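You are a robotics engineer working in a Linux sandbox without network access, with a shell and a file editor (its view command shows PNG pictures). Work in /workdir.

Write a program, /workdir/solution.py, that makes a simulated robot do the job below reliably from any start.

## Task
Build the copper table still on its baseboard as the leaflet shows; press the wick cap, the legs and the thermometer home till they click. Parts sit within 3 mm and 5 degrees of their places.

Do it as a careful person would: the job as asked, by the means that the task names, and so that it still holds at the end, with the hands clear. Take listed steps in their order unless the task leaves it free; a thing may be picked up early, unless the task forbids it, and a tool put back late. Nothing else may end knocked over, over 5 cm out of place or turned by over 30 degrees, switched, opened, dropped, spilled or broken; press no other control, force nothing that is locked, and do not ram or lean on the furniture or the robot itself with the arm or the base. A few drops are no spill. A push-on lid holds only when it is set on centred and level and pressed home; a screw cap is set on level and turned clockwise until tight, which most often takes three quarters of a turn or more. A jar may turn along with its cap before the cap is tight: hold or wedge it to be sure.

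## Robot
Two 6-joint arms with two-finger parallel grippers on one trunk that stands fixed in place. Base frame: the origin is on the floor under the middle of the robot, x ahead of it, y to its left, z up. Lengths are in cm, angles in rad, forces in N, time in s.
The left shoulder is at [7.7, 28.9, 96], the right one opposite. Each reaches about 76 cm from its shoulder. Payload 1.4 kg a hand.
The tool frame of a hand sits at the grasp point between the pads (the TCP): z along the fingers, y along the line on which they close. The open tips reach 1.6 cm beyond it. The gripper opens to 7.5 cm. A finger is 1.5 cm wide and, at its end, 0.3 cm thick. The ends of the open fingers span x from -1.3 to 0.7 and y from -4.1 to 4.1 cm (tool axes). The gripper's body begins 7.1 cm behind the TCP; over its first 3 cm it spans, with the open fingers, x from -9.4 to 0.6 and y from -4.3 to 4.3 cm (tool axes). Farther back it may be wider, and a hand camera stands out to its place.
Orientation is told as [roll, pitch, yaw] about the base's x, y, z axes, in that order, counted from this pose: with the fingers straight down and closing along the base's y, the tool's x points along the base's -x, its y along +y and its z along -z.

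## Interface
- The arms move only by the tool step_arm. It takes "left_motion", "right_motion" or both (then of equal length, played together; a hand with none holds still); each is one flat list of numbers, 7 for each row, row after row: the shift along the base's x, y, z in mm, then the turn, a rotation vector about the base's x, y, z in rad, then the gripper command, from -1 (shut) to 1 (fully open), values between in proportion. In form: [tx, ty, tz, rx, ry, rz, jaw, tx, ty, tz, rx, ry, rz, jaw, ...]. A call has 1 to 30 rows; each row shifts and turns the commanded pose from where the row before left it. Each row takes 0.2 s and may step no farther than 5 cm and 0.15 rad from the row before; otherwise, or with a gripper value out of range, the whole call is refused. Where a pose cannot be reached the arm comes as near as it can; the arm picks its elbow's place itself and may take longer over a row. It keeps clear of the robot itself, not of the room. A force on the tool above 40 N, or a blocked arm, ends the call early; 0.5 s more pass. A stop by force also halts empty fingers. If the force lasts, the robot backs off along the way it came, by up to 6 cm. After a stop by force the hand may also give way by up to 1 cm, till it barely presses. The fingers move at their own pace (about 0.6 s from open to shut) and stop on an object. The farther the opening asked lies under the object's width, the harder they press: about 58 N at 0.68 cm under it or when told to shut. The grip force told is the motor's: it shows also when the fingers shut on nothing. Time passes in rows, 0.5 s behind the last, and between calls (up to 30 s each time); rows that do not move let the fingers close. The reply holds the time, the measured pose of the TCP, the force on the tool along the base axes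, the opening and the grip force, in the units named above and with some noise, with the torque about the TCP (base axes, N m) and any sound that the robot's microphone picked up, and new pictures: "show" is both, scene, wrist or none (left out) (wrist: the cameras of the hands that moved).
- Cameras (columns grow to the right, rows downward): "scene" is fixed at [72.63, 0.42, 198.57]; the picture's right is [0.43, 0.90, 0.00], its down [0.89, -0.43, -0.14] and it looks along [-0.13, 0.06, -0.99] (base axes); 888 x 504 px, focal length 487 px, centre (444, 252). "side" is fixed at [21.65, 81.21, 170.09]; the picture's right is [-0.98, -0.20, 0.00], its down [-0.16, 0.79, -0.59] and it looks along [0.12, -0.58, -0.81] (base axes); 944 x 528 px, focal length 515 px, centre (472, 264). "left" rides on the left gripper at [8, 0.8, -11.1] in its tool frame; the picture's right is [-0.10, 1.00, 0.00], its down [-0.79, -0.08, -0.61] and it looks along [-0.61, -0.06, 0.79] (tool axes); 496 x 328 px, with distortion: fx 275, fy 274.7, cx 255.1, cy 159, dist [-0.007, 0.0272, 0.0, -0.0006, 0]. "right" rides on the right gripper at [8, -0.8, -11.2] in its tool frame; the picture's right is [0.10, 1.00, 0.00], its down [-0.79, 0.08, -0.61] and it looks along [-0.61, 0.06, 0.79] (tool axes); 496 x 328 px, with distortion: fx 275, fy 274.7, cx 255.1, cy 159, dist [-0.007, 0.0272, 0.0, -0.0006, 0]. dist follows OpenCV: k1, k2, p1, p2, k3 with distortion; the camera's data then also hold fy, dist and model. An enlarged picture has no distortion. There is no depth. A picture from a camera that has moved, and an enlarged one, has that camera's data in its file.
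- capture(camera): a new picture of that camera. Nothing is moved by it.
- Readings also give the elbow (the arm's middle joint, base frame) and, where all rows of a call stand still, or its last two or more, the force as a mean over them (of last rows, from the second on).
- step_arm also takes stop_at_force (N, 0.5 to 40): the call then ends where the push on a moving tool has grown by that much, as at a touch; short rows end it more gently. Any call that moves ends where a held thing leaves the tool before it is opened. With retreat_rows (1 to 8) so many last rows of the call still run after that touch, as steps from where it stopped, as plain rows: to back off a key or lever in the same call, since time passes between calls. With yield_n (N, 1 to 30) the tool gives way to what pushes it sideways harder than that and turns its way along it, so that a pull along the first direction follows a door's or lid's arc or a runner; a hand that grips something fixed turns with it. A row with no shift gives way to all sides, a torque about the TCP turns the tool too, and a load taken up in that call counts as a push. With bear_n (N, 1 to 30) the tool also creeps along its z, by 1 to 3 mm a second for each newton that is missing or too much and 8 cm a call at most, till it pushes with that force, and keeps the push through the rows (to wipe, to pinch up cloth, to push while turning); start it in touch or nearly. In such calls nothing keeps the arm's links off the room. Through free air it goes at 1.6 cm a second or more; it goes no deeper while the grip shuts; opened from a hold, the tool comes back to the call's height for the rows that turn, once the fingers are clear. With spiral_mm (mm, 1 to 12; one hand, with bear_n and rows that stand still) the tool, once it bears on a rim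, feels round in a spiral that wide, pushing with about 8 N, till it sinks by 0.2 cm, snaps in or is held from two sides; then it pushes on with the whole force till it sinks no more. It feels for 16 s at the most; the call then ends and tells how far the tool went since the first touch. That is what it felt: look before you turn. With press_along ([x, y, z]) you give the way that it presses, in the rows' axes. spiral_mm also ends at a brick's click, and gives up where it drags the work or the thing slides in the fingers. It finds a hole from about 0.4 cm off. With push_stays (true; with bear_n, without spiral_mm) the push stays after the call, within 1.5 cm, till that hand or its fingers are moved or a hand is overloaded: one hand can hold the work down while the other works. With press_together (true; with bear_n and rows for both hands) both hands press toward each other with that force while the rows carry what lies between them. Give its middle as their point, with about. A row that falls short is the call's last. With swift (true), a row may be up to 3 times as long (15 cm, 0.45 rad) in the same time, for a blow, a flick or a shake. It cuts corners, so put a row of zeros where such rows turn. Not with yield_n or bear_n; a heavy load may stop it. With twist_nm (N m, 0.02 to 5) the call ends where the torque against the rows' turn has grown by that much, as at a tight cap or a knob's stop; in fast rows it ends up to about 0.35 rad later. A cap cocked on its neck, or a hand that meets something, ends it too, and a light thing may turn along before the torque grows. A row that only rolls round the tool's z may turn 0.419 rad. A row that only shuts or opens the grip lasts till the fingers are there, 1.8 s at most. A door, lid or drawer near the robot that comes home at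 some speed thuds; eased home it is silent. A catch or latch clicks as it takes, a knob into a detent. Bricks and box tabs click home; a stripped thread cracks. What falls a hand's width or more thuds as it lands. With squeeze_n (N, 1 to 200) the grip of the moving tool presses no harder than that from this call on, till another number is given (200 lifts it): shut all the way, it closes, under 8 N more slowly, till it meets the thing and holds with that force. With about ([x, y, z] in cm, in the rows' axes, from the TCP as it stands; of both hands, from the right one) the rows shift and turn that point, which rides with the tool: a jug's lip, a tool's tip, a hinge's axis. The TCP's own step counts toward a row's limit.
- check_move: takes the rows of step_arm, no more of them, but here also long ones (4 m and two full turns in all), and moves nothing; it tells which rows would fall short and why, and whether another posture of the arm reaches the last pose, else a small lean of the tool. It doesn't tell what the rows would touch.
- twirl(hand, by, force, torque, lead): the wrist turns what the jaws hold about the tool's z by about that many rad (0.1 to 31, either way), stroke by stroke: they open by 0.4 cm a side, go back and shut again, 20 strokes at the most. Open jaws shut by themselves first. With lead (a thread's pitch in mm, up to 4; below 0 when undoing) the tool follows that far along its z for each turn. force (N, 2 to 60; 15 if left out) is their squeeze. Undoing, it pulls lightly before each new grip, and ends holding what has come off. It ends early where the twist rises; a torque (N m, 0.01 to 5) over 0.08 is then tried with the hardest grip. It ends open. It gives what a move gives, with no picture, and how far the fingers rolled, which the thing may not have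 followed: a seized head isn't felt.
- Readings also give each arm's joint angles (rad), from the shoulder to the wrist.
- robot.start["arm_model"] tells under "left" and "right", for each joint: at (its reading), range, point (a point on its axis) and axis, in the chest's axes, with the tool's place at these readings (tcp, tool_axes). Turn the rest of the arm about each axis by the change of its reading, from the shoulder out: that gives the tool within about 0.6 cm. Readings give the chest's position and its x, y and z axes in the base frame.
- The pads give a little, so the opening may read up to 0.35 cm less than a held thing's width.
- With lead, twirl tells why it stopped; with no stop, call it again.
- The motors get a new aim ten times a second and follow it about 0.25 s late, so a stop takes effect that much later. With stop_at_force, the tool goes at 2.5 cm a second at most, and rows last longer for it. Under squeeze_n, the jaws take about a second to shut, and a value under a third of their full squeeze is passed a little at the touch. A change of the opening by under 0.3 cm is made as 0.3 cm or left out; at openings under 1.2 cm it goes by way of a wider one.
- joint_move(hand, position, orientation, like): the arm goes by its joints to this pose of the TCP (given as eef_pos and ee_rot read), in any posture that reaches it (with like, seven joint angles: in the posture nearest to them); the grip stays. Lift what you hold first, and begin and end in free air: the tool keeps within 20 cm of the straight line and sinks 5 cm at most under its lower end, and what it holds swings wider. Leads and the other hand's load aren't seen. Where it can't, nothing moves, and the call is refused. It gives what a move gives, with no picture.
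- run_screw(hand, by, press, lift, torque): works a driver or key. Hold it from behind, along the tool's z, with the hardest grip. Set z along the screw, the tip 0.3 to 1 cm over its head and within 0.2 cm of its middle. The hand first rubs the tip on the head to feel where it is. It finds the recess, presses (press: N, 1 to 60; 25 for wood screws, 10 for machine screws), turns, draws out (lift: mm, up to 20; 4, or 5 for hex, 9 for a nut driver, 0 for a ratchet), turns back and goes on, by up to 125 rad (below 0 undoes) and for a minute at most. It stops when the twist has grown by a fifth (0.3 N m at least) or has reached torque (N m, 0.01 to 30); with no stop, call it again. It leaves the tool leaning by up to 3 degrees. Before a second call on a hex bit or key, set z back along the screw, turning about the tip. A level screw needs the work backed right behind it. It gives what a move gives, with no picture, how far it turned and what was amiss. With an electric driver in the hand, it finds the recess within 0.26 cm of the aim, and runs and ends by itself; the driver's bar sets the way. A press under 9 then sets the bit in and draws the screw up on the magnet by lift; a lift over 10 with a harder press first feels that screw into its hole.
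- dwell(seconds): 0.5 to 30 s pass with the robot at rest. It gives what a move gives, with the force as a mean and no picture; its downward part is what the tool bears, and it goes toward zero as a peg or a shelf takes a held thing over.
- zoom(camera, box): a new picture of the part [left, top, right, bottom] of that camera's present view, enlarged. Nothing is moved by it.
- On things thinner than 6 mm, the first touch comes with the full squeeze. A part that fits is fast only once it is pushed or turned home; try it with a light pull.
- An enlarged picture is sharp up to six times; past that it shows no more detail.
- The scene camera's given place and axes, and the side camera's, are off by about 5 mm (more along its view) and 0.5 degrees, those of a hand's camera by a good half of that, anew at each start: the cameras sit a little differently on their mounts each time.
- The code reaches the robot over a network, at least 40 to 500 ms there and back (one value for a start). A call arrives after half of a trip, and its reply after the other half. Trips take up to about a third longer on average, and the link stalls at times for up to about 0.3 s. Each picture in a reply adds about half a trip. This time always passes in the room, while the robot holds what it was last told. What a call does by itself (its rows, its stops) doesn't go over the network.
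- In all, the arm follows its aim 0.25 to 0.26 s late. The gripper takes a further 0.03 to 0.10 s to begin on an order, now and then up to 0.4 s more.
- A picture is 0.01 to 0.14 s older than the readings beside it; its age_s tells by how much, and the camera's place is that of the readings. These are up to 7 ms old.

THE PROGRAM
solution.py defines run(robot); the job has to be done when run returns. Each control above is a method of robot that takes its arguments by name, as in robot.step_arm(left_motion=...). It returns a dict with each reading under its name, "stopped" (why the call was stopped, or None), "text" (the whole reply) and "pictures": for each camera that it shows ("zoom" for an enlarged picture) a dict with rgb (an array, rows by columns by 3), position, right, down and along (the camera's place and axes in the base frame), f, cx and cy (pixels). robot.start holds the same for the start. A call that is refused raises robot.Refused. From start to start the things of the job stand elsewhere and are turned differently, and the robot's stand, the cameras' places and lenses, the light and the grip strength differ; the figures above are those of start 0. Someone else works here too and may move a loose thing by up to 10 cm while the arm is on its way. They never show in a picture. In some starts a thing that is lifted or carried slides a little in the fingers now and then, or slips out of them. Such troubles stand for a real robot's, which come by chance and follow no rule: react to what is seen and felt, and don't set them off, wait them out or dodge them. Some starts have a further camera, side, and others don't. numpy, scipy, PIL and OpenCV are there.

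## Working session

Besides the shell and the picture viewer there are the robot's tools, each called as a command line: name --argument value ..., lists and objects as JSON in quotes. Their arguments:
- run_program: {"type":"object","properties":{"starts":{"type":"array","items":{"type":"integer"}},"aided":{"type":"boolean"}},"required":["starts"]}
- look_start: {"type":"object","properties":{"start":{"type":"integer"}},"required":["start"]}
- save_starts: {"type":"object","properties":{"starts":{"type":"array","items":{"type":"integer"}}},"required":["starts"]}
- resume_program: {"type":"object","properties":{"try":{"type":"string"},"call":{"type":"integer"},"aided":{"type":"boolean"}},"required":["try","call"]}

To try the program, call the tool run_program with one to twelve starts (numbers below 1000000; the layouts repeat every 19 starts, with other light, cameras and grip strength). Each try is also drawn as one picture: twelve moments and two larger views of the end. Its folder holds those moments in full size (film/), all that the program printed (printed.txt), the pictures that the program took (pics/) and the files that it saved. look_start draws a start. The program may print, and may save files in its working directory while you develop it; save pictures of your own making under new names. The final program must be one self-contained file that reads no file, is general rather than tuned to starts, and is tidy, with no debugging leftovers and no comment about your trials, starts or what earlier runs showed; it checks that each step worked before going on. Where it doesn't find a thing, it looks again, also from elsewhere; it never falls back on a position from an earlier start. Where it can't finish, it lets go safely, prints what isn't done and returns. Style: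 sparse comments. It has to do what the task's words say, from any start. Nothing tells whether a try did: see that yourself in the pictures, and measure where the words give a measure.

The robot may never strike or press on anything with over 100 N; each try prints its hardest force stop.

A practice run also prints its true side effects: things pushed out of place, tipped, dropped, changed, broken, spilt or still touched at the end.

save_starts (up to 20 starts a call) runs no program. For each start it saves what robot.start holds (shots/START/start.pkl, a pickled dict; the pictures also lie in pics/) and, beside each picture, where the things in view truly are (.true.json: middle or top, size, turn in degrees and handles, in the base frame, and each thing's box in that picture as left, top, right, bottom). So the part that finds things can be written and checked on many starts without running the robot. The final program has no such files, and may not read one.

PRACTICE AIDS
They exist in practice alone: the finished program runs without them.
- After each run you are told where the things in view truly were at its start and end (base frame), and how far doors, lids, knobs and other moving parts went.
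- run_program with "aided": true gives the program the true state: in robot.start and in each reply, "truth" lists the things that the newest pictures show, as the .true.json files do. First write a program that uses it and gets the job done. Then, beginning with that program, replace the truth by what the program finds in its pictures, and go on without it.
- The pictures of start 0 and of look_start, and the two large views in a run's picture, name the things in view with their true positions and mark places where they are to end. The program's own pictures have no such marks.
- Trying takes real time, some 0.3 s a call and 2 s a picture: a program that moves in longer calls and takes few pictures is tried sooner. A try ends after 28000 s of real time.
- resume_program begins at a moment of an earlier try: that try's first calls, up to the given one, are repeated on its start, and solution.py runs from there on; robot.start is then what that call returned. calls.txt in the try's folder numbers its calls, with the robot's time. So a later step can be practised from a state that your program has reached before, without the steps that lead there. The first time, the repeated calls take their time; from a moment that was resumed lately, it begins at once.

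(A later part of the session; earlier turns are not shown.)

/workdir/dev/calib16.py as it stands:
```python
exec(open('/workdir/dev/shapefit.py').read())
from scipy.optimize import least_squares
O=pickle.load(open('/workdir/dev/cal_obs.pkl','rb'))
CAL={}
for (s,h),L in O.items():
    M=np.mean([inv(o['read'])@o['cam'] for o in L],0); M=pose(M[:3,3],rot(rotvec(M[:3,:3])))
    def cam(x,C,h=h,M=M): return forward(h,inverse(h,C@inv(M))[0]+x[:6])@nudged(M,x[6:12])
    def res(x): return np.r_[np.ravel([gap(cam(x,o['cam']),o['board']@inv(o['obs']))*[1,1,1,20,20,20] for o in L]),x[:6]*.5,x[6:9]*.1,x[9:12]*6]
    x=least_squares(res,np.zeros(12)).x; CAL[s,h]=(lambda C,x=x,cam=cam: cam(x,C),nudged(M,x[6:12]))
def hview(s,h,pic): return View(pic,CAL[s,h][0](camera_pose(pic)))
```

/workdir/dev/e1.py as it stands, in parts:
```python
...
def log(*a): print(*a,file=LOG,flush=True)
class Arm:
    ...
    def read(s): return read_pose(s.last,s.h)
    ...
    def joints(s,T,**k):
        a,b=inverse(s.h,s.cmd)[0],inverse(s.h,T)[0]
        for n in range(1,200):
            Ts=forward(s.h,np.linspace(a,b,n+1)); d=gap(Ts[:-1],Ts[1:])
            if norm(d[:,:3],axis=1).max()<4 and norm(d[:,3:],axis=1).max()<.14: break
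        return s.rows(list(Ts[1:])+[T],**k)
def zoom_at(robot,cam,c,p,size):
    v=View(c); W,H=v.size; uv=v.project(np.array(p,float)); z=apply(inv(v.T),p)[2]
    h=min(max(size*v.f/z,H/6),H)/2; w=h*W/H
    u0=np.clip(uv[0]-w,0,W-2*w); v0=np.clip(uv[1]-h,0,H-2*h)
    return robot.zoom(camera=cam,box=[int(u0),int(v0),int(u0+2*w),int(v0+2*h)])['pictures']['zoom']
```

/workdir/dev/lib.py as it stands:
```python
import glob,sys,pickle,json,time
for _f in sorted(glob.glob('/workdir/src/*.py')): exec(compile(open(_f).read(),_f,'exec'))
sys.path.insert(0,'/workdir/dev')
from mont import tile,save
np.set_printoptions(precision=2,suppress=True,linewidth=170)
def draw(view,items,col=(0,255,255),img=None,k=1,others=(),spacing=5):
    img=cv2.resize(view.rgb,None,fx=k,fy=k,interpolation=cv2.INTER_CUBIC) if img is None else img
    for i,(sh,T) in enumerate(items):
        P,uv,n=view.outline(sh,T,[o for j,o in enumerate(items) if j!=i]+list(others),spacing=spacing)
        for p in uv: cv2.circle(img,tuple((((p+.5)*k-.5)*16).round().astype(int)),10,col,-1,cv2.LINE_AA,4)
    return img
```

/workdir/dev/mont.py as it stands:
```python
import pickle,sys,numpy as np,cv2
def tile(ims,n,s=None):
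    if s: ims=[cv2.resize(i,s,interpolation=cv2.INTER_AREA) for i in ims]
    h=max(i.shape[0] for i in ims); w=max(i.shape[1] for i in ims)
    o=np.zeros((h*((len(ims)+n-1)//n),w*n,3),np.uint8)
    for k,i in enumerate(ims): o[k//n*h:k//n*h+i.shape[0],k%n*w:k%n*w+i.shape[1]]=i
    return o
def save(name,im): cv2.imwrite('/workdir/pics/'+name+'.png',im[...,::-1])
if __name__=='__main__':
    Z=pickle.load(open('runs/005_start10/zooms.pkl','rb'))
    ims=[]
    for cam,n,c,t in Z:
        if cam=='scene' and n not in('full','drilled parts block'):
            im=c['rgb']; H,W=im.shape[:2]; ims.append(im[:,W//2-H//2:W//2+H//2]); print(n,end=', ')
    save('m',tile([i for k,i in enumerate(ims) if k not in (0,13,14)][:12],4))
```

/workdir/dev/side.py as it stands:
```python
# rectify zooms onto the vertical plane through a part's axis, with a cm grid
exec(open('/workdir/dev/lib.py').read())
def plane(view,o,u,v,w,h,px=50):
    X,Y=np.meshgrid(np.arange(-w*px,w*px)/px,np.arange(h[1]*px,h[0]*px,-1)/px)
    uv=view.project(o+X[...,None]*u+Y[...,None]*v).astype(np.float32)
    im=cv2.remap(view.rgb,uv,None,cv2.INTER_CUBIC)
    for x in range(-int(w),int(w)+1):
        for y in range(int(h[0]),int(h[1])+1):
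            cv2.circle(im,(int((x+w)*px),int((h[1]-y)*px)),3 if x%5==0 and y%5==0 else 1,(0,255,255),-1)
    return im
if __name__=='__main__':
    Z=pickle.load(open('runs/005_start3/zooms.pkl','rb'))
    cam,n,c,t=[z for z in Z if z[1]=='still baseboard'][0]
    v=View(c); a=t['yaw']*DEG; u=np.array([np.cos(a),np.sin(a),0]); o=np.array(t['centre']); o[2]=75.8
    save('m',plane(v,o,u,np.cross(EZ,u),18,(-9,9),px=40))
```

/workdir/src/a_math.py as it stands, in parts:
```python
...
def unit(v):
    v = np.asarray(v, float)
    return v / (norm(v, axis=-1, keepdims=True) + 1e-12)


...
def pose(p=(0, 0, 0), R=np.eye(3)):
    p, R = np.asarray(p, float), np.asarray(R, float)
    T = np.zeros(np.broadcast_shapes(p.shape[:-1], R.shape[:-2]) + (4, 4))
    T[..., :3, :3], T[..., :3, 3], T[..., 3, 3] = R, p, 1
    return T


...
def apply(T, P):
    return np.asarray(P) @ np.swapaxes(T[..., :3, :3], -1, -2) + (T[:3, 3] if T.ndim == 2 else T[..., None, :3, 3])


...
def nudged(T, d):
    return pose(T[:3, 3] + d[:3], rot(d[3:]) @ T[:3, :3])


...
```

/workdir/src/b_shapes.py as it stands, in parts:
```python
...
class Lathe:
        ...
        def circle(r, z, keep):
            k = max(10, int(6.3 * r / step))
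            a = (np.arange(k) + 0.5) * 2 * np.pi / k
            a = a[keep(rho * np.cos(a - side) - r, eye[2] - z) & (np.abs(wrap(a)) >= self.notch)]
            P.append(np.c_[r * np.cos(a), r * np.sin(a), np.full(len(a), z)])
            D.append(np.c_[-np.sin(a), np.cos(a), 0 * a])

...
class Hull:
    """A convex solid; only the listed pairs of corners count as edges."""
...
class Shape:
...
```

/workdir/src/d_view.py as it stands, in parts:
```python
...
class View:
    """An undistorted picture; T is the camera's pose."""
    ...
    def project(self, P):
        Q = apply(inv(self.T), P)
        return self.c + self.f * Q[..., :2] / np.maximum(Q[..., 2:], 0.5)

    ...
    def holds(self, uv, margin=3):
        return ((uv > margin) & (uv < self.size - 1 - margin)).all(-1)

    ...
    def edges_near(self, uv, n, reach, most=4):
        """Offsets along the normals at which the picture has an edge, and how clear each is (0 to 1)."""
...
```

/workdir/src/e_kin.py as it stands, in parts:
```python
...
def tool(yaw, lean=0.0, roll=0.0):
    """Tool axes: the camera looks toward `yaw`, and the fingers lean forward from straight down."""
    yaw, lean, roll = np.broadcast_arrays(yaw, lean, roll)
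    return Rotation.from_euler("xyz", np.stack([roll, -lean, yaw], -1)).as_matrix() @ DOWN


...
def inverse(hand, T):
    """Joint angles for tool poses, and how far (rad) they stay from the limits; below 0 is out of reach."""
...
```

View /workdir/pics/m.png

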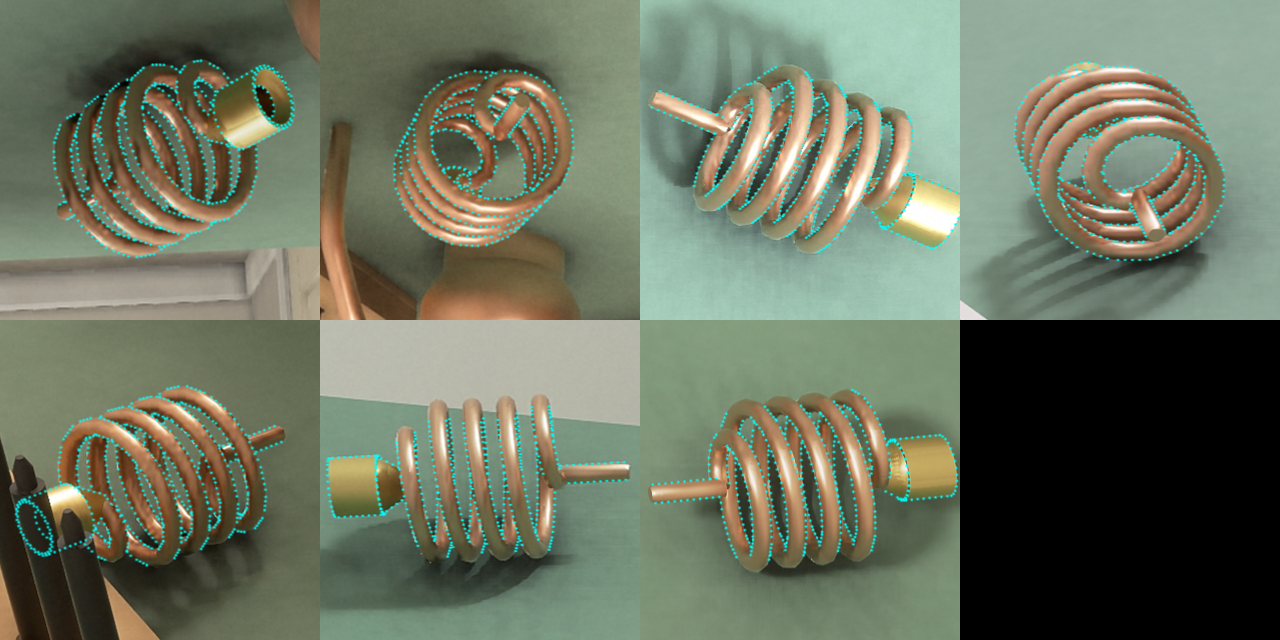

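```bash
cd /workdir; cat > dev/t.py <<'E'
exec(open('/workdir/dev/lib.py').read())
D=pickle.load(open('runs/006_start16/cal.pkl','rb'))
for k,v in D.items():
    print(k,type(v),len(v))
    x=v[0] if isinstance(v,list) else None
    if x is not None: print([ (type(a).__name__, a if isinstance(a,(str,float,int)) else (list(a.keys())[:12] if isinstance(a,dict) else '')) for a in (x if not isinstance(x,dict) else x.values())], list(x.keys()) if isinstance(x,dict) else '')
E
python dev/t.py; grep -n "" runs/006_start16/calls.txt | sed -n 1,200p | cut -c1-90 | awk 'NR%6==0'; ls runs/006_start16
```

```text
truth <class 'list'> 14
[('str', 'still baseboard'), ('list', ''), ('list', ''), ('float', -90.0), ('int', 0), ('list', '')] ['name', 'centre', 'size', 'yaw', 'tilt', 'foot_top_z']
scene <class 'list'> 2
[('ndarray', ''), ('ndarray', ''), ('ndarray', ''), ('ndarray', ''), ('float', 1778.4), ('float', 321.0), ('float', 373.7), ('float', 0.115), ('ndarray', '')] ['position', 'right', 'down', 'along', 'f', 'cx', 'cy', 'age_s', 'rgb']
hand <class 'list'> 36
[('str', 'left'), ('ndarray', ''), ('ndarray', ''), ('dict', ['position', 'right', 'down', 'along', 'f', 'cx', 'cy', 'fy', 'dist', 'model', 'age_s', 'rgb']), ('dict', ['position', 'right', 'down', 'along', 'f', 'cx', 'cy', 'age_s', 'rgb'])] 
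fingers <class 'list'> 10
[('str', 'left'), ('float', 7.51), ('ndarray', ''), ('dict', ['position', 'right', 'down', 'along', 'f', 'cx', 'cy', 'fy', 'dist', 'model', 'age_s', 'rgb']), ('dict', ['position', 'right', 'down', 'along', 'f', 'cx', 'cy', 'age_s', 'rgb'])] 
left <class 'list'> 2
[('ndarray', ''), ('dict', ['position', 'right', 'down', 'along', 'f', 'cx', 'cy', 'age_s', 'rgb'])] 
right <class 'list'> 2
[('ndarray', ''), ('dict', ['position', 'right', 'down', 'along', 'f', 'cx', 'cy', 'age_s', 'rgb'])] 
6:6 12.0 s step_arm
12:12 22.4 s step_arm
18:18 32.7 s step_arm
24:24 40.7 s step_arm
30:30 51.0 s step_arm
36:36 59.7 s step_arm
42:42 68.5 s step_arm
48:48 75.1 s zoom
54:54 82.2 s zoom
60:60 95.5 s zoom
66:66 104.1 s zoom
72:72 112.2 s zoom
78:78 122.5 s zoom
84:84 131.8 s zoom
90:90 142.5 s zoom
96:96 152.9 s step_arm
102:102 159.8 s step_arm
cal.pkl
calls.txt
film
film.png
log.txt
pics
printed.txt
solution.py
```

```bash
cd /workdir; cat > dev/t.py <<'E'
exec(open('/workdir/dev/lib.py').read())
ims=[]
for s in (16,2,10):
  D=pickle.load(open(f'runs/006_start{s}/cal.pkl','rb'))
  if s==16:
    for h,w,T,full,z in D['fingers'][:5:2]: ims.append(cv2.resize(full['rgb'],(640,424),interpolation=cv2.INTER_CUBIC))
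  for h in HANDS:
    g=(np.clip((D[h][1]['rgb']/255.)**.6,0,1)*255).astype(np.uint8)
    ims.append(cv2.resize(g,(640,int(640*g.shape[0]/g.shape[1])),interpolation=cv2.INTER_AREA))
save('m',tile(ims,3))
E
python dev/t.py
```

```text
Traceback (most recent call last):
  File "/workdir/dev/t.py", line 8, in <module>
    g=(np.clip((D[h][1]['rgb']/255.)**.6,0,1)*255).astype(np.uint8)
                ~~~~~~~^^^^^^^
TypeError: tuple indices must be integers or slices, not str
```

View /workdir/pics/m.png

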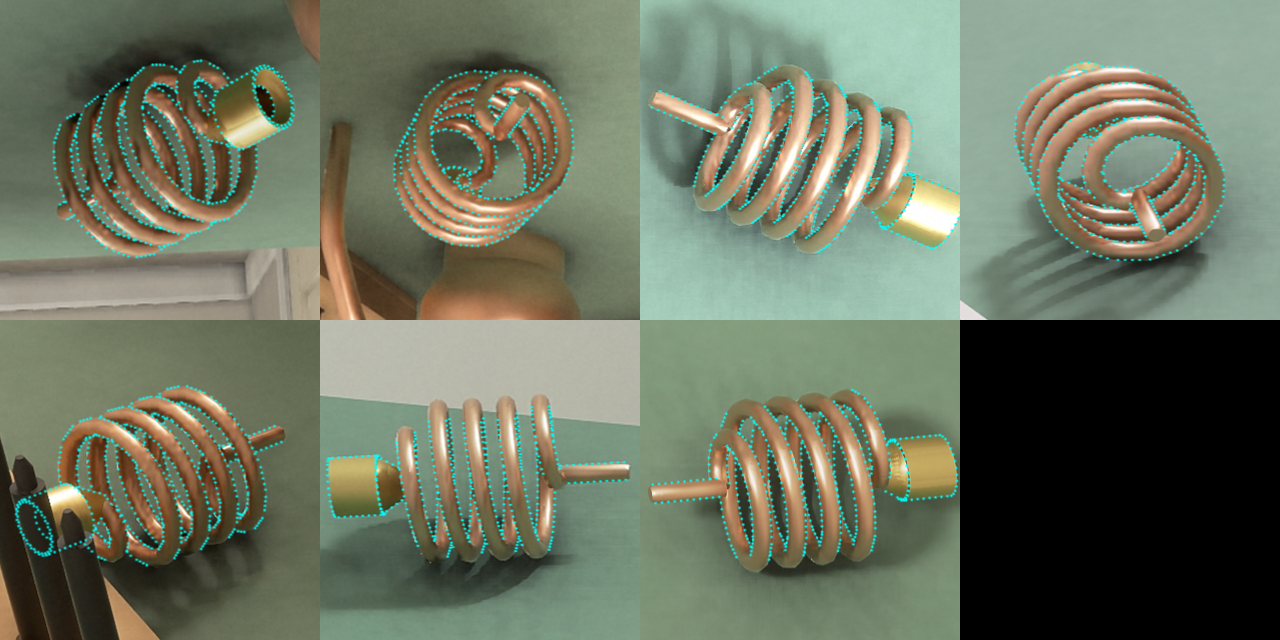

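```bash
cd /workdir; cat > dev/t.py <<'E'
exec(open('/workdir/dev/lib.py').read())
ims=[]
for s in (16,2,10):
  D=pickle.load(open(f'runs/006_start{s}/cal.pkl','rb'))
  if s==16:
    for h,w,T,full,z in D['fingers'][:5:2]: ims.append(cv2.resize(full['rgb'],(640,424),interpolation=cv2.INTER_CUBIC))
  for h in HANDS:
    g=(np.clip((D[h][1][1]['rgb']/255.)**.6,0,1)*255).astype(np.uint8)
    ims.append(cv2.resize(g,(640,int(640*g.shape[0]/g.shape[1])),interpolation=cv2.INTER_AREA))
save('m',tile(ims,3))
E
python dev/t.py
```

```text
(no output)
```

View /workdir/pics/m.png

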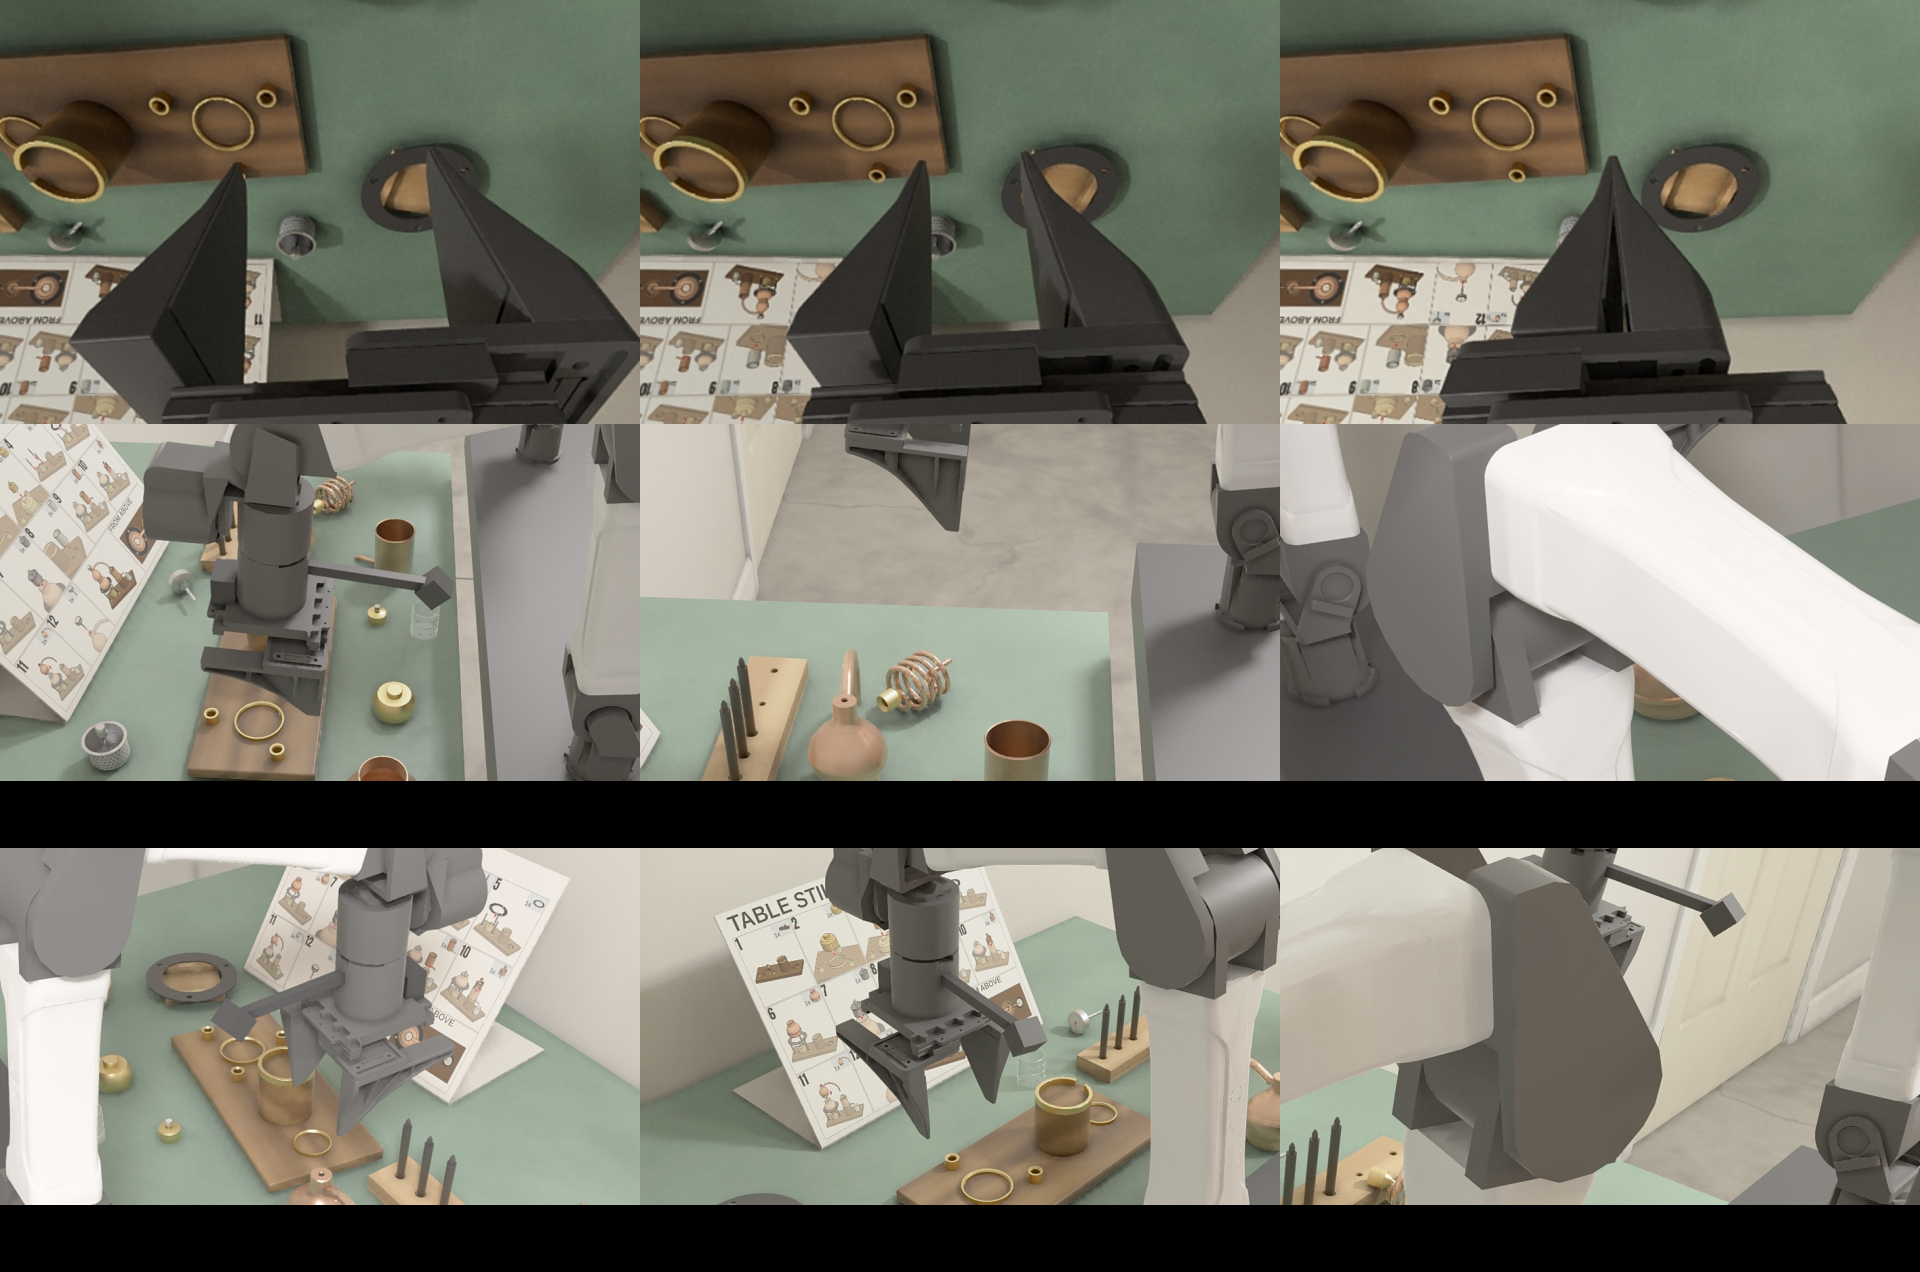

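```bash
cd /workdir; cat > solution.py <<'E'
exec(open('/workdir/dev/e1.py').read())
def run(robot):
    A={h:Arm(robot,h) for h in HANDS}
    A['right'].joints(pose([12,-50,99],tool(-1.3)))
    a=A['left']; out=[]
    sc=robot.start['pictures']['scene']
    for roll,jaw in ((0,1),(0,-1),(1.57,1),(-1.57,0)):
        a.jaw=jaw
        R=tool(-.5,1.57)@rot(EZ*roll); T=pose(np.array([50,6,112])+R@[4.4,0,0],R)
        log(inverse('left',T))
        a.joints(T); r=robot.dwell(seconds=.6)
        out.append((a.read,r['left_grip_width'],zoom_at(robot,'scene',sc,apply(T,[-2,0,-7]),26),zoom_at(robot,'scene',sc,apply(T,[-2,0,-3]),12)))
    pickle.dump(out,open('grip.pkl','wb'))
E
```

```text
(no output)
```

run_program --starts '[0]'

```text
start 0: the program ran to its end; ended at 25 s after 17 calls; force stops 0; side effects: none; picture: runs/008_start0/film.png
truly, at the start (base frame, cm): still baseboard middle [48.0, 10.0, 78.4], turned -90.0 degrees; spirit burner middle [61.3, 15.0, 75.8], turned 80.0 degrees; stand ring middle [44.3, 39.3, 75.9], turned -88.0 degrees; copper boiler middle [28.9, 20.4, 78.4], turned -106.0 degrees; herb sieve middle [41.3, 58.7, 76.8], turned 163.0 degrees; onion head middle [43.6, -18.8, 78.9], turned -97.0 degrees; receiving glass middle [62.5, -20.2, 76.3], turned 81.0 degrees; copper cooler middle [31.6, -15.3, 77.9], turned -27.0 degrees; copper coil middle [80.7, -34.8, 76.6], turned 130.0 degrees; wick cap middle [33.0, -2.2, 75.3], turned -42.0 degrees; stand leg middle [54.7, -15.8, 79.6], turned -95.0 degrees; stand leg middle [54.4, -19.3, 79.6], turned -95.0 degrees; stand leg middle [54.1, -22.8, 79.6], turned -95.0 degrees; dial thermometer middle [62.5, 2.4, 75.8], turned -168.0 degrees; ring rest middle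 [44.3, 39.3, 74.9], turned -108.0 degrees; drilled parts block middle [53.9, -25.0, 75.1], turned -95.0 degrees
truly, at the end (base frame, cm): still baseboard middle [48.0, 10.0, 78.4], turned -90.0 degrees; spirit burner middle [61.3, 15.0, 75.8], turned 80.0 degrees; stand ring middle [44.3, 39.3, 75.9], turned -88.0 degrees; copper boiler middle [28.9, 20.4, 78.4], turned -106.0 degrees; herb sieve middle [41.3, 58.7, 76.8], turned 163.0 degrees; onion head middle [43.6, -18.8, 78.9], turned -97.0 degrees; receiving glass middle [62.5, -20.2, 76.3], turned 81.0 degrees; copper cooler middle [31.6, -15.3, 77.9], turned -27.0 degrees; copper coil middle [80.7, -34.8, 76.6], turned 130.0 degrees; wick cap middle [33.0, -2.2, 75.3], turned -42.0 degrees; stand leg middle [54.7, -15.8, 79.6], turned -95.0 degrees; stand leg middle [54.4, -19.3, 79.6], turned -95.0 degrees; stand leg middle [54.1, -22.8, 79.6], turned -95.0 degrees; dial thermometer middle [62.5, 2.4, 75.8], turned -168.0 degrees; leaflet middle [79.1, 2.4, 87.3], turned -92.0 degrees
```

```bash
cd /workdir; cat > dev/t.py <<'E'
exec(open('/workdir/dev/side.py').read().split("if __name__")[0])
D=pickle.load(open('runs/008_start0/grip.pkl','rb')); ims=[]
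for k,(T,w,z,z2) in enumerate(D):
    v=View(z); v.rgb=(np.clip((v.rgb/255.)**.55,0,1)*255).astype(np.uint8)
    print(w, T[:3,:3].T@unit(v.eye-T[:3,3]))
    o=T[:3,3] if k<2 else apply(T,[0,np.sign((v.eye-T[:3,3])@T[:3,1])*w/2,0])
    ims.append(plane(v,o,T[:3,1] if k<2 else T[:3,0],T[:3,2],12,(-19,4),px=36))
save('m',tile(ims,2))
E
python dev/t.py
```

```text
7.49 [-0.97  0.06  0.23]
0.0 [-0.97  0.06  0.23]
7.49 [0.01 0.97 0.24]
3.82 [-0.13 -0.96  0.24]
```

View /workdir/pics/m.png

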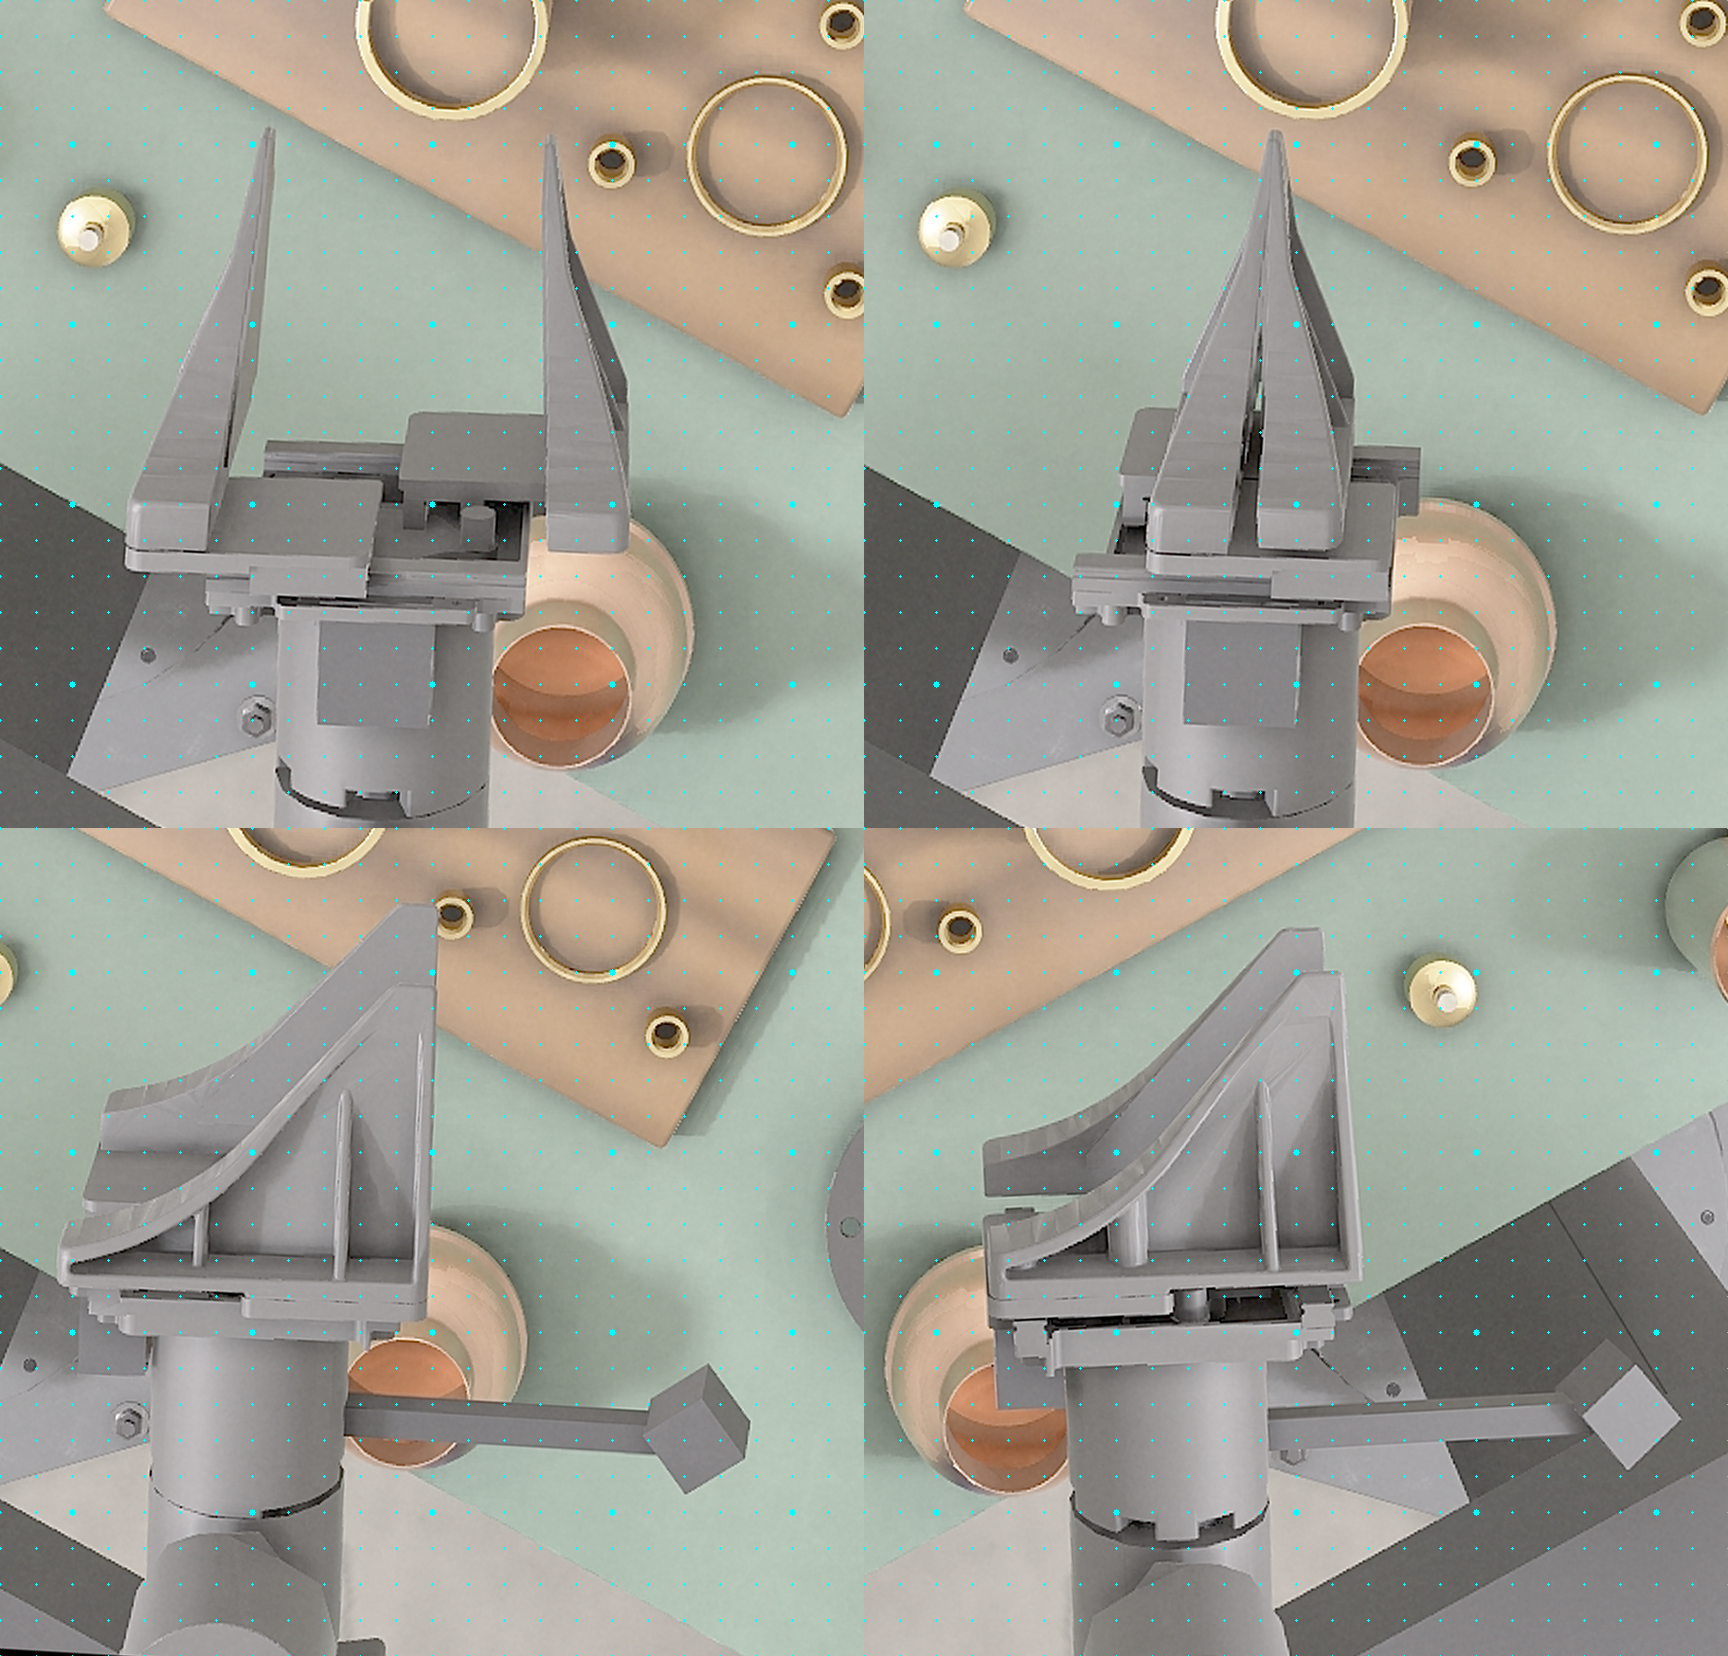

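```bash
cd /workdir; cat > dev/t.py <<'E'
exec(open('/workdir/dev/calib16.py').read())
G=lambda p:type('P',(),p)
def fingers(p,w):
    g=G(p); S=[]
    for s in (1,-1):
        Y=lambda u,z: s*(w/2+u+g.tap*(1.6-z))
        tip=[(g.xf,Y(0,1.6),g.zt),(g.xf,Y(g.t0,1.6),g.zt),(g.xb,Y(0,1.6),g.zt),(g.xb,Y(g.t0,1.6),g.zt)]
        mid=[(g.xf,Y(0,-1),-1),(g.xf,Y(g.t1,-1),-1),(g.x1,Y(0,-1),-1),(g.x1,Y(g.t1,-1),-1)]
        low=[(g.xf,Y(0,-5),-5),(g.xf,Y(g.t2,-5),-5),(g.x2,Y(0,-5),-5),(g.x2,Y(g.t2,-5),-5)]
        S+=[Hull(tip+mid,[(1,5),(2,6),(2,3),(1,3)]),Hull(mid+low,[(1,5),(2,6)])]
    return S
FP=dict(xf=.6,xb=-.5,zt=1.6,t0=.2,t1=.55,t2=1.9,x1=-2.6,x2=-5.9,tap=.04)
data=[]
for s in (16,2,10):
  D=pickle.load(open(f'runs/006_start{s}/cal.pkl','rb'))
  for h,w,T,full,z in D['fingers']:
      data.append((s,h,w,View(full,CAL[s,h][1]),View(z,CAL[s,h][1])))
ims=[]
for s,h,w,v,z in data[0:30:4]:
    print(s,h,w,z.f,CAL[s,h][1][:3,3])
    z.rgb=(np.clip((z.rgb/255.)**.6,0,1)*255).astype(np.uint8)
    ims.append(draw(z,[(Shape(*fingers(FP,w)),np.eye(4))]))
save('m',tile(ims,4))
E
python dev/t.py
```

```text
16 left 7.51 536.5 [  7.6    0.6  -11.05]
16 left 0.0 536.5 [  7.6    0.6  -11.05]
16 right 1.89 536.5 [  8.09  -0.39 -10.86]
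2 left 3.81 536.5 [  7.9    0.91 -11.01]
2 right 5.61 536.5 [  7.97  -1.08 -10.87]
10 left 7.51 536.5 [  8.1    1.01 -11.02]
10 left 0.0 536.5 [  8.1    1.01 -11.02]
10 right 1.89 536.5 [  7.88  -0.56 -11.34]
```

View /workdir/pics/m.png

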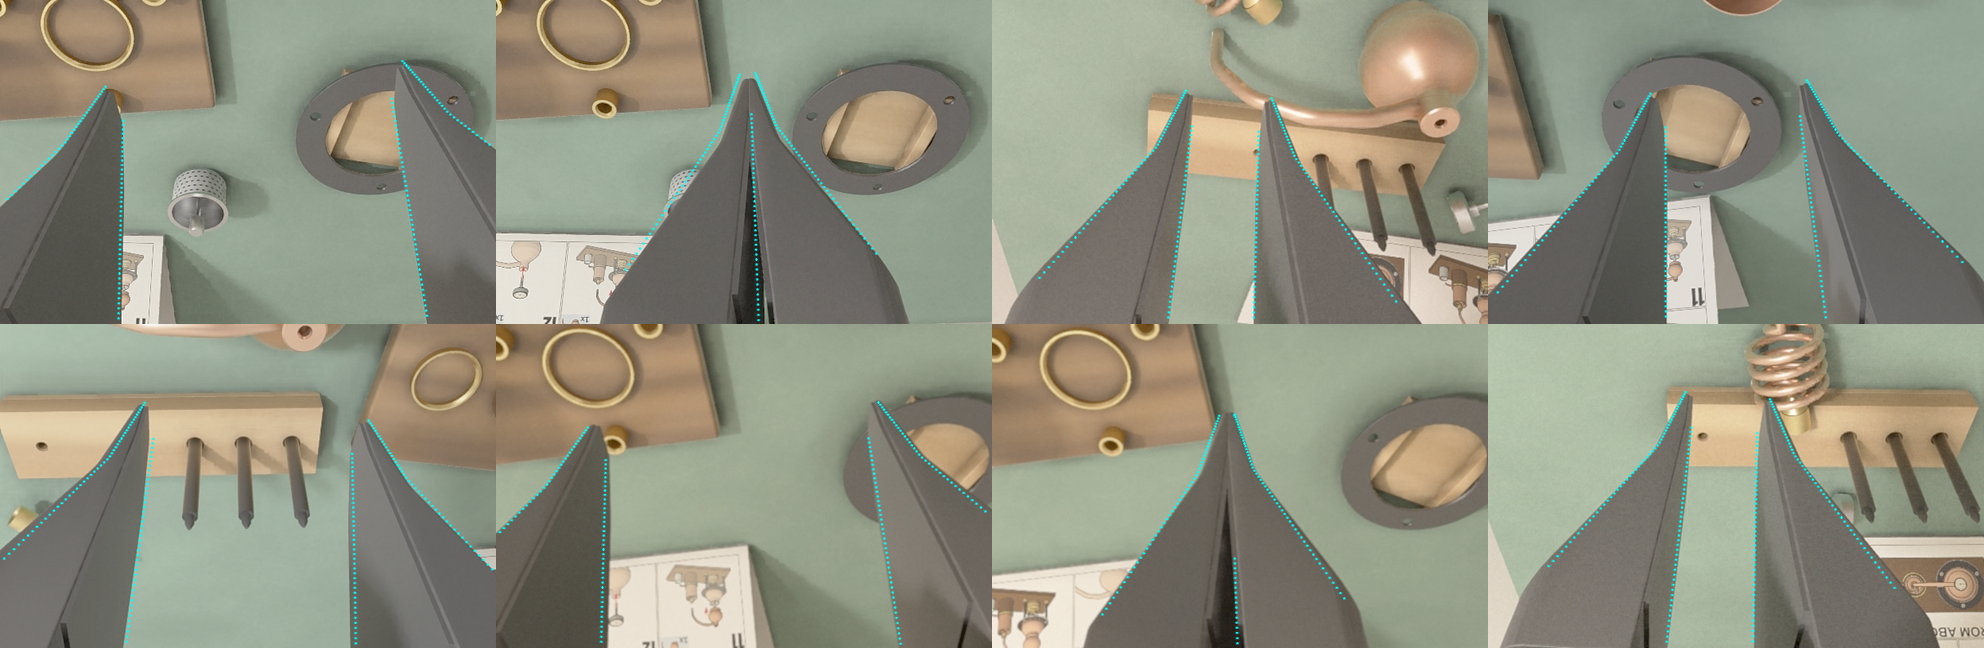

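```bash
cd /workdir; cat > dev/finger_fit.py <<'E'
exec(open('/workdir/dev/calib16.py').read())
G=lambda p:type('P',(),p)
def lines(p,w):
    g=G(p); out=[]
    for s in (1,-1):
        V=lambda x,y,z: np.array([x,s*(w/2+y),z])
        A=V(g.xf,g.t0,g.zt); B=V(g.xf,g.t1,-.8); B2=V(g.xf,g.t15,-1.5); C=V(g.xf,g.t2,-4.3)
        D=V(g.xb,g.i0,g.zt); E=V(g.x2,g.i2,-4.3); F=V(g.xf,g.i0,g.zt)
        for a,b,u0,u1,n in ((A,B,.08,.9,8),(B2,C,0,1,14),(D,E,.05,.95,22),(F,D,.2,.8,3),(F,A,.5,.5,1)):
            out+=[(a+(b-a)*u,unit(b-a)) for u in np.linspace(u0,u1,n)]
    return map(np.array,zip(*out))
FP=dict(xf=.6,xb=-.5,zt=1.55,t0=.2,t1=.62,t15=.85,t2=1.95,i0=0.,i2=.22,x2=-5.3)
data={}
for s in (16,2,10):
  D=pickle.load(open(f'runs/006_start{s}/cal.pkl','rb'))
  for h,w,T,full,z in D['fingers']: data.setdefault((s,h),[]).append((w,View(z,CAL[s,h][1])))
keys=list(data); names=list(FP); x=np.r_[list(FP.values()),np.zeros(6*len(keys))]; x0=x.copy(); K=len(names)
sig=np.r_[[.05,.3,.1,.2,.2,.2,.3,.05,.2,.6],np.tile([.12]*3+[.3*DEG]*3,len(keys))]
def proj(x,k,w,v):
    P,D=lines(dict(zip(names,x)),w); T=nudged(np.eye(4),x[K+6*k:K+6*k+6]); P=apply(T,P); uv=v.project(P)
    return uv,unit(v.project(P+.01*D)-uv)[:,::-1]*[1,-1]
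for reach in (16,12,8,6,4,3,3):
    C=[]
    for k,key in enumerate(keys):
        for w,v in data[key]:
            uv,n=proj(x,k,w,v); o,c=v.edges_near(uv,n,reach); c=c*np.exp(-.5*(o/reach*1.5)**2); j=c.argmax(1); i=np.arange(len(j))
            ok=(c[i,j]>.3)&v.holds(uv,reach)
            if w<1: m=np.tile(np.r_[np.ones(22),np.zeros(25),1],2)>0; ok&=m
            C.append((k,w,v,uv+n*o[i,j][:,None],n,ok))
    f=lambda x:np.r_[np.concatenate([((proj(x,k,w,v)[0]-t)*n).sum(1)[ok] for k,w,v,t,n,ok in C])/2,(x-x0)/sig]
    r=least_squares(f,x,loss='soft_l1',max_nfev=6); x=r.x; print(reach,np.median(abs(r.fun[:-len(x)]))*2)
print(dict(zip(names,x.round(3).tolist()))); print(x[K:].reshape(-1,6)*[1,1,1,1/DEG,1/DEG,1/DEG])
ims=[]
for k in range(4):
    w,v=data[keys[k]][k]; im=(np.clip((v.rgb/255.)**.6,0,1)*255).astype(np.uint8)
    for p in proj(x,k,w,v)[0]: cv2.circle(im,tuple((p*16).round().astype(int)),12,(0,255,255),-1,cv2.LINE_AA,4)
    ims.append(im)
save('m',tile(ims,4))
E
time python dev/finger_fit.py
```

```text
16 0.7446372352203863
12 0.6282963535166276
8 0.5725029433821955
6 0.5557972183002007
4 0.5490949743412468
3 0.5516983138106202
3 0.5492049935320353
{'xf': 0.713, 'xb': -0.763, 'zt': 1.182, 't0': 0.203, 't1': 0.551, 't15': 0.673, 't2': 1.837, 'i0': -0.039, 'i2': 0.24, 'x2': -5.76}
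[[ 0.01  0.03 -0.09  0.14 -0.39  0.16]
 [ 0.08  0.   -0.06  0.03 -0.27 -0.15]
 [ 0.04  0.01 -0.07  0.14 -0.43  0.4 ]
 [ 0.06 -0.11 -0.02 -0.26 -0.39 -0.32]
 [-0.04  0.06  0.33  0.22 -0.42  0.41]
 [ 0.13  0.01 -0.17  0.01 -0.39 -0.22]]
real	1m39.331s
user	1m40.716s
sys	0m1.320s
```

View /workdir/pics/m.png

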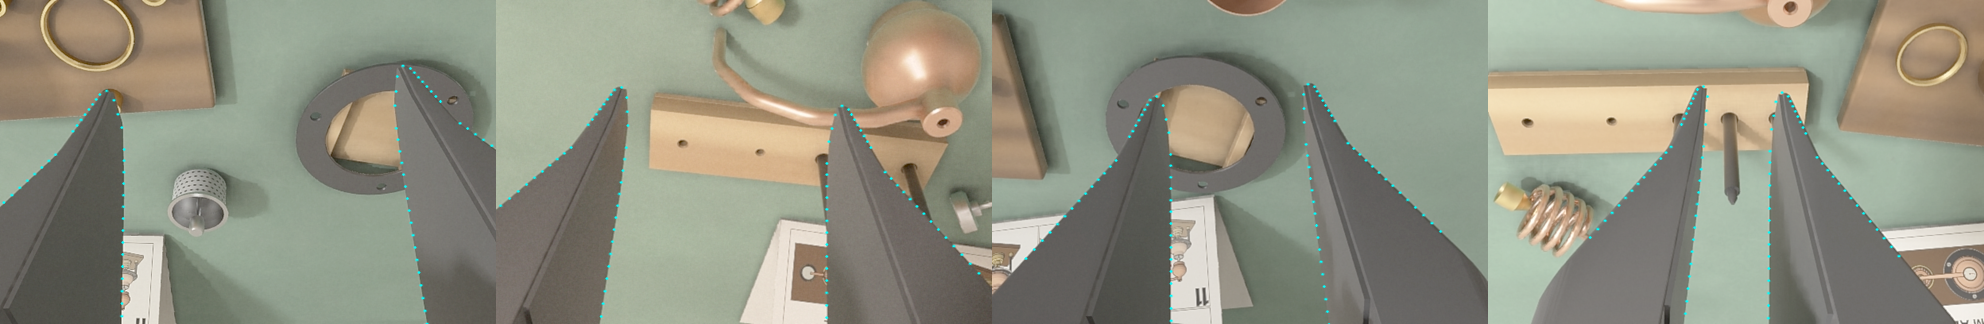

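```bash
cd /workdir; cat > dev/t.py <<'E'
exec(open('/workdir/dev/lib.py').read())
import re,glob
import matplotlib; matplotlib.use('Agg'); import matplotlib.pyplot as plt
fig,ax=plt.subplots(3,6,figsize=(20,9))
for row,s in zip(ax,(16,2,10)):
  for h in HANDS:
    Q=[];Lg=[]
    for l in open(f'runs/006_start{s}/log.txt'):
        if l.startswith(h+' t'):
            a=re.findall(r'\[([^\]]*)\]',l); Q.append(np.array(a[0].split(),float)); Lg.append(np.array(a[1].split(),float))
    Q=np.array(Q);Lg=np.array(Lg); d=np.diff(Q,axis=0)
    for j in range(6): row[j].plot(d[:,j],Lg[1:,j],'.'); row[j].grid(True)
plt.tight_layout(); plt.savefig('pics/m.png',dpi=80)
E
python dev/t.py
```

```text
Traceback (most recent call last):
  File "/workdir/dev/t.py", line 3, in <module>
    import matplotlib; matplotlib.use('Agg'); import matplotlib.pyplot as plt
    ^^^^^^^^^^^^^^^^^
ModuleNotFoundError: No module named 'matplotlib'
```

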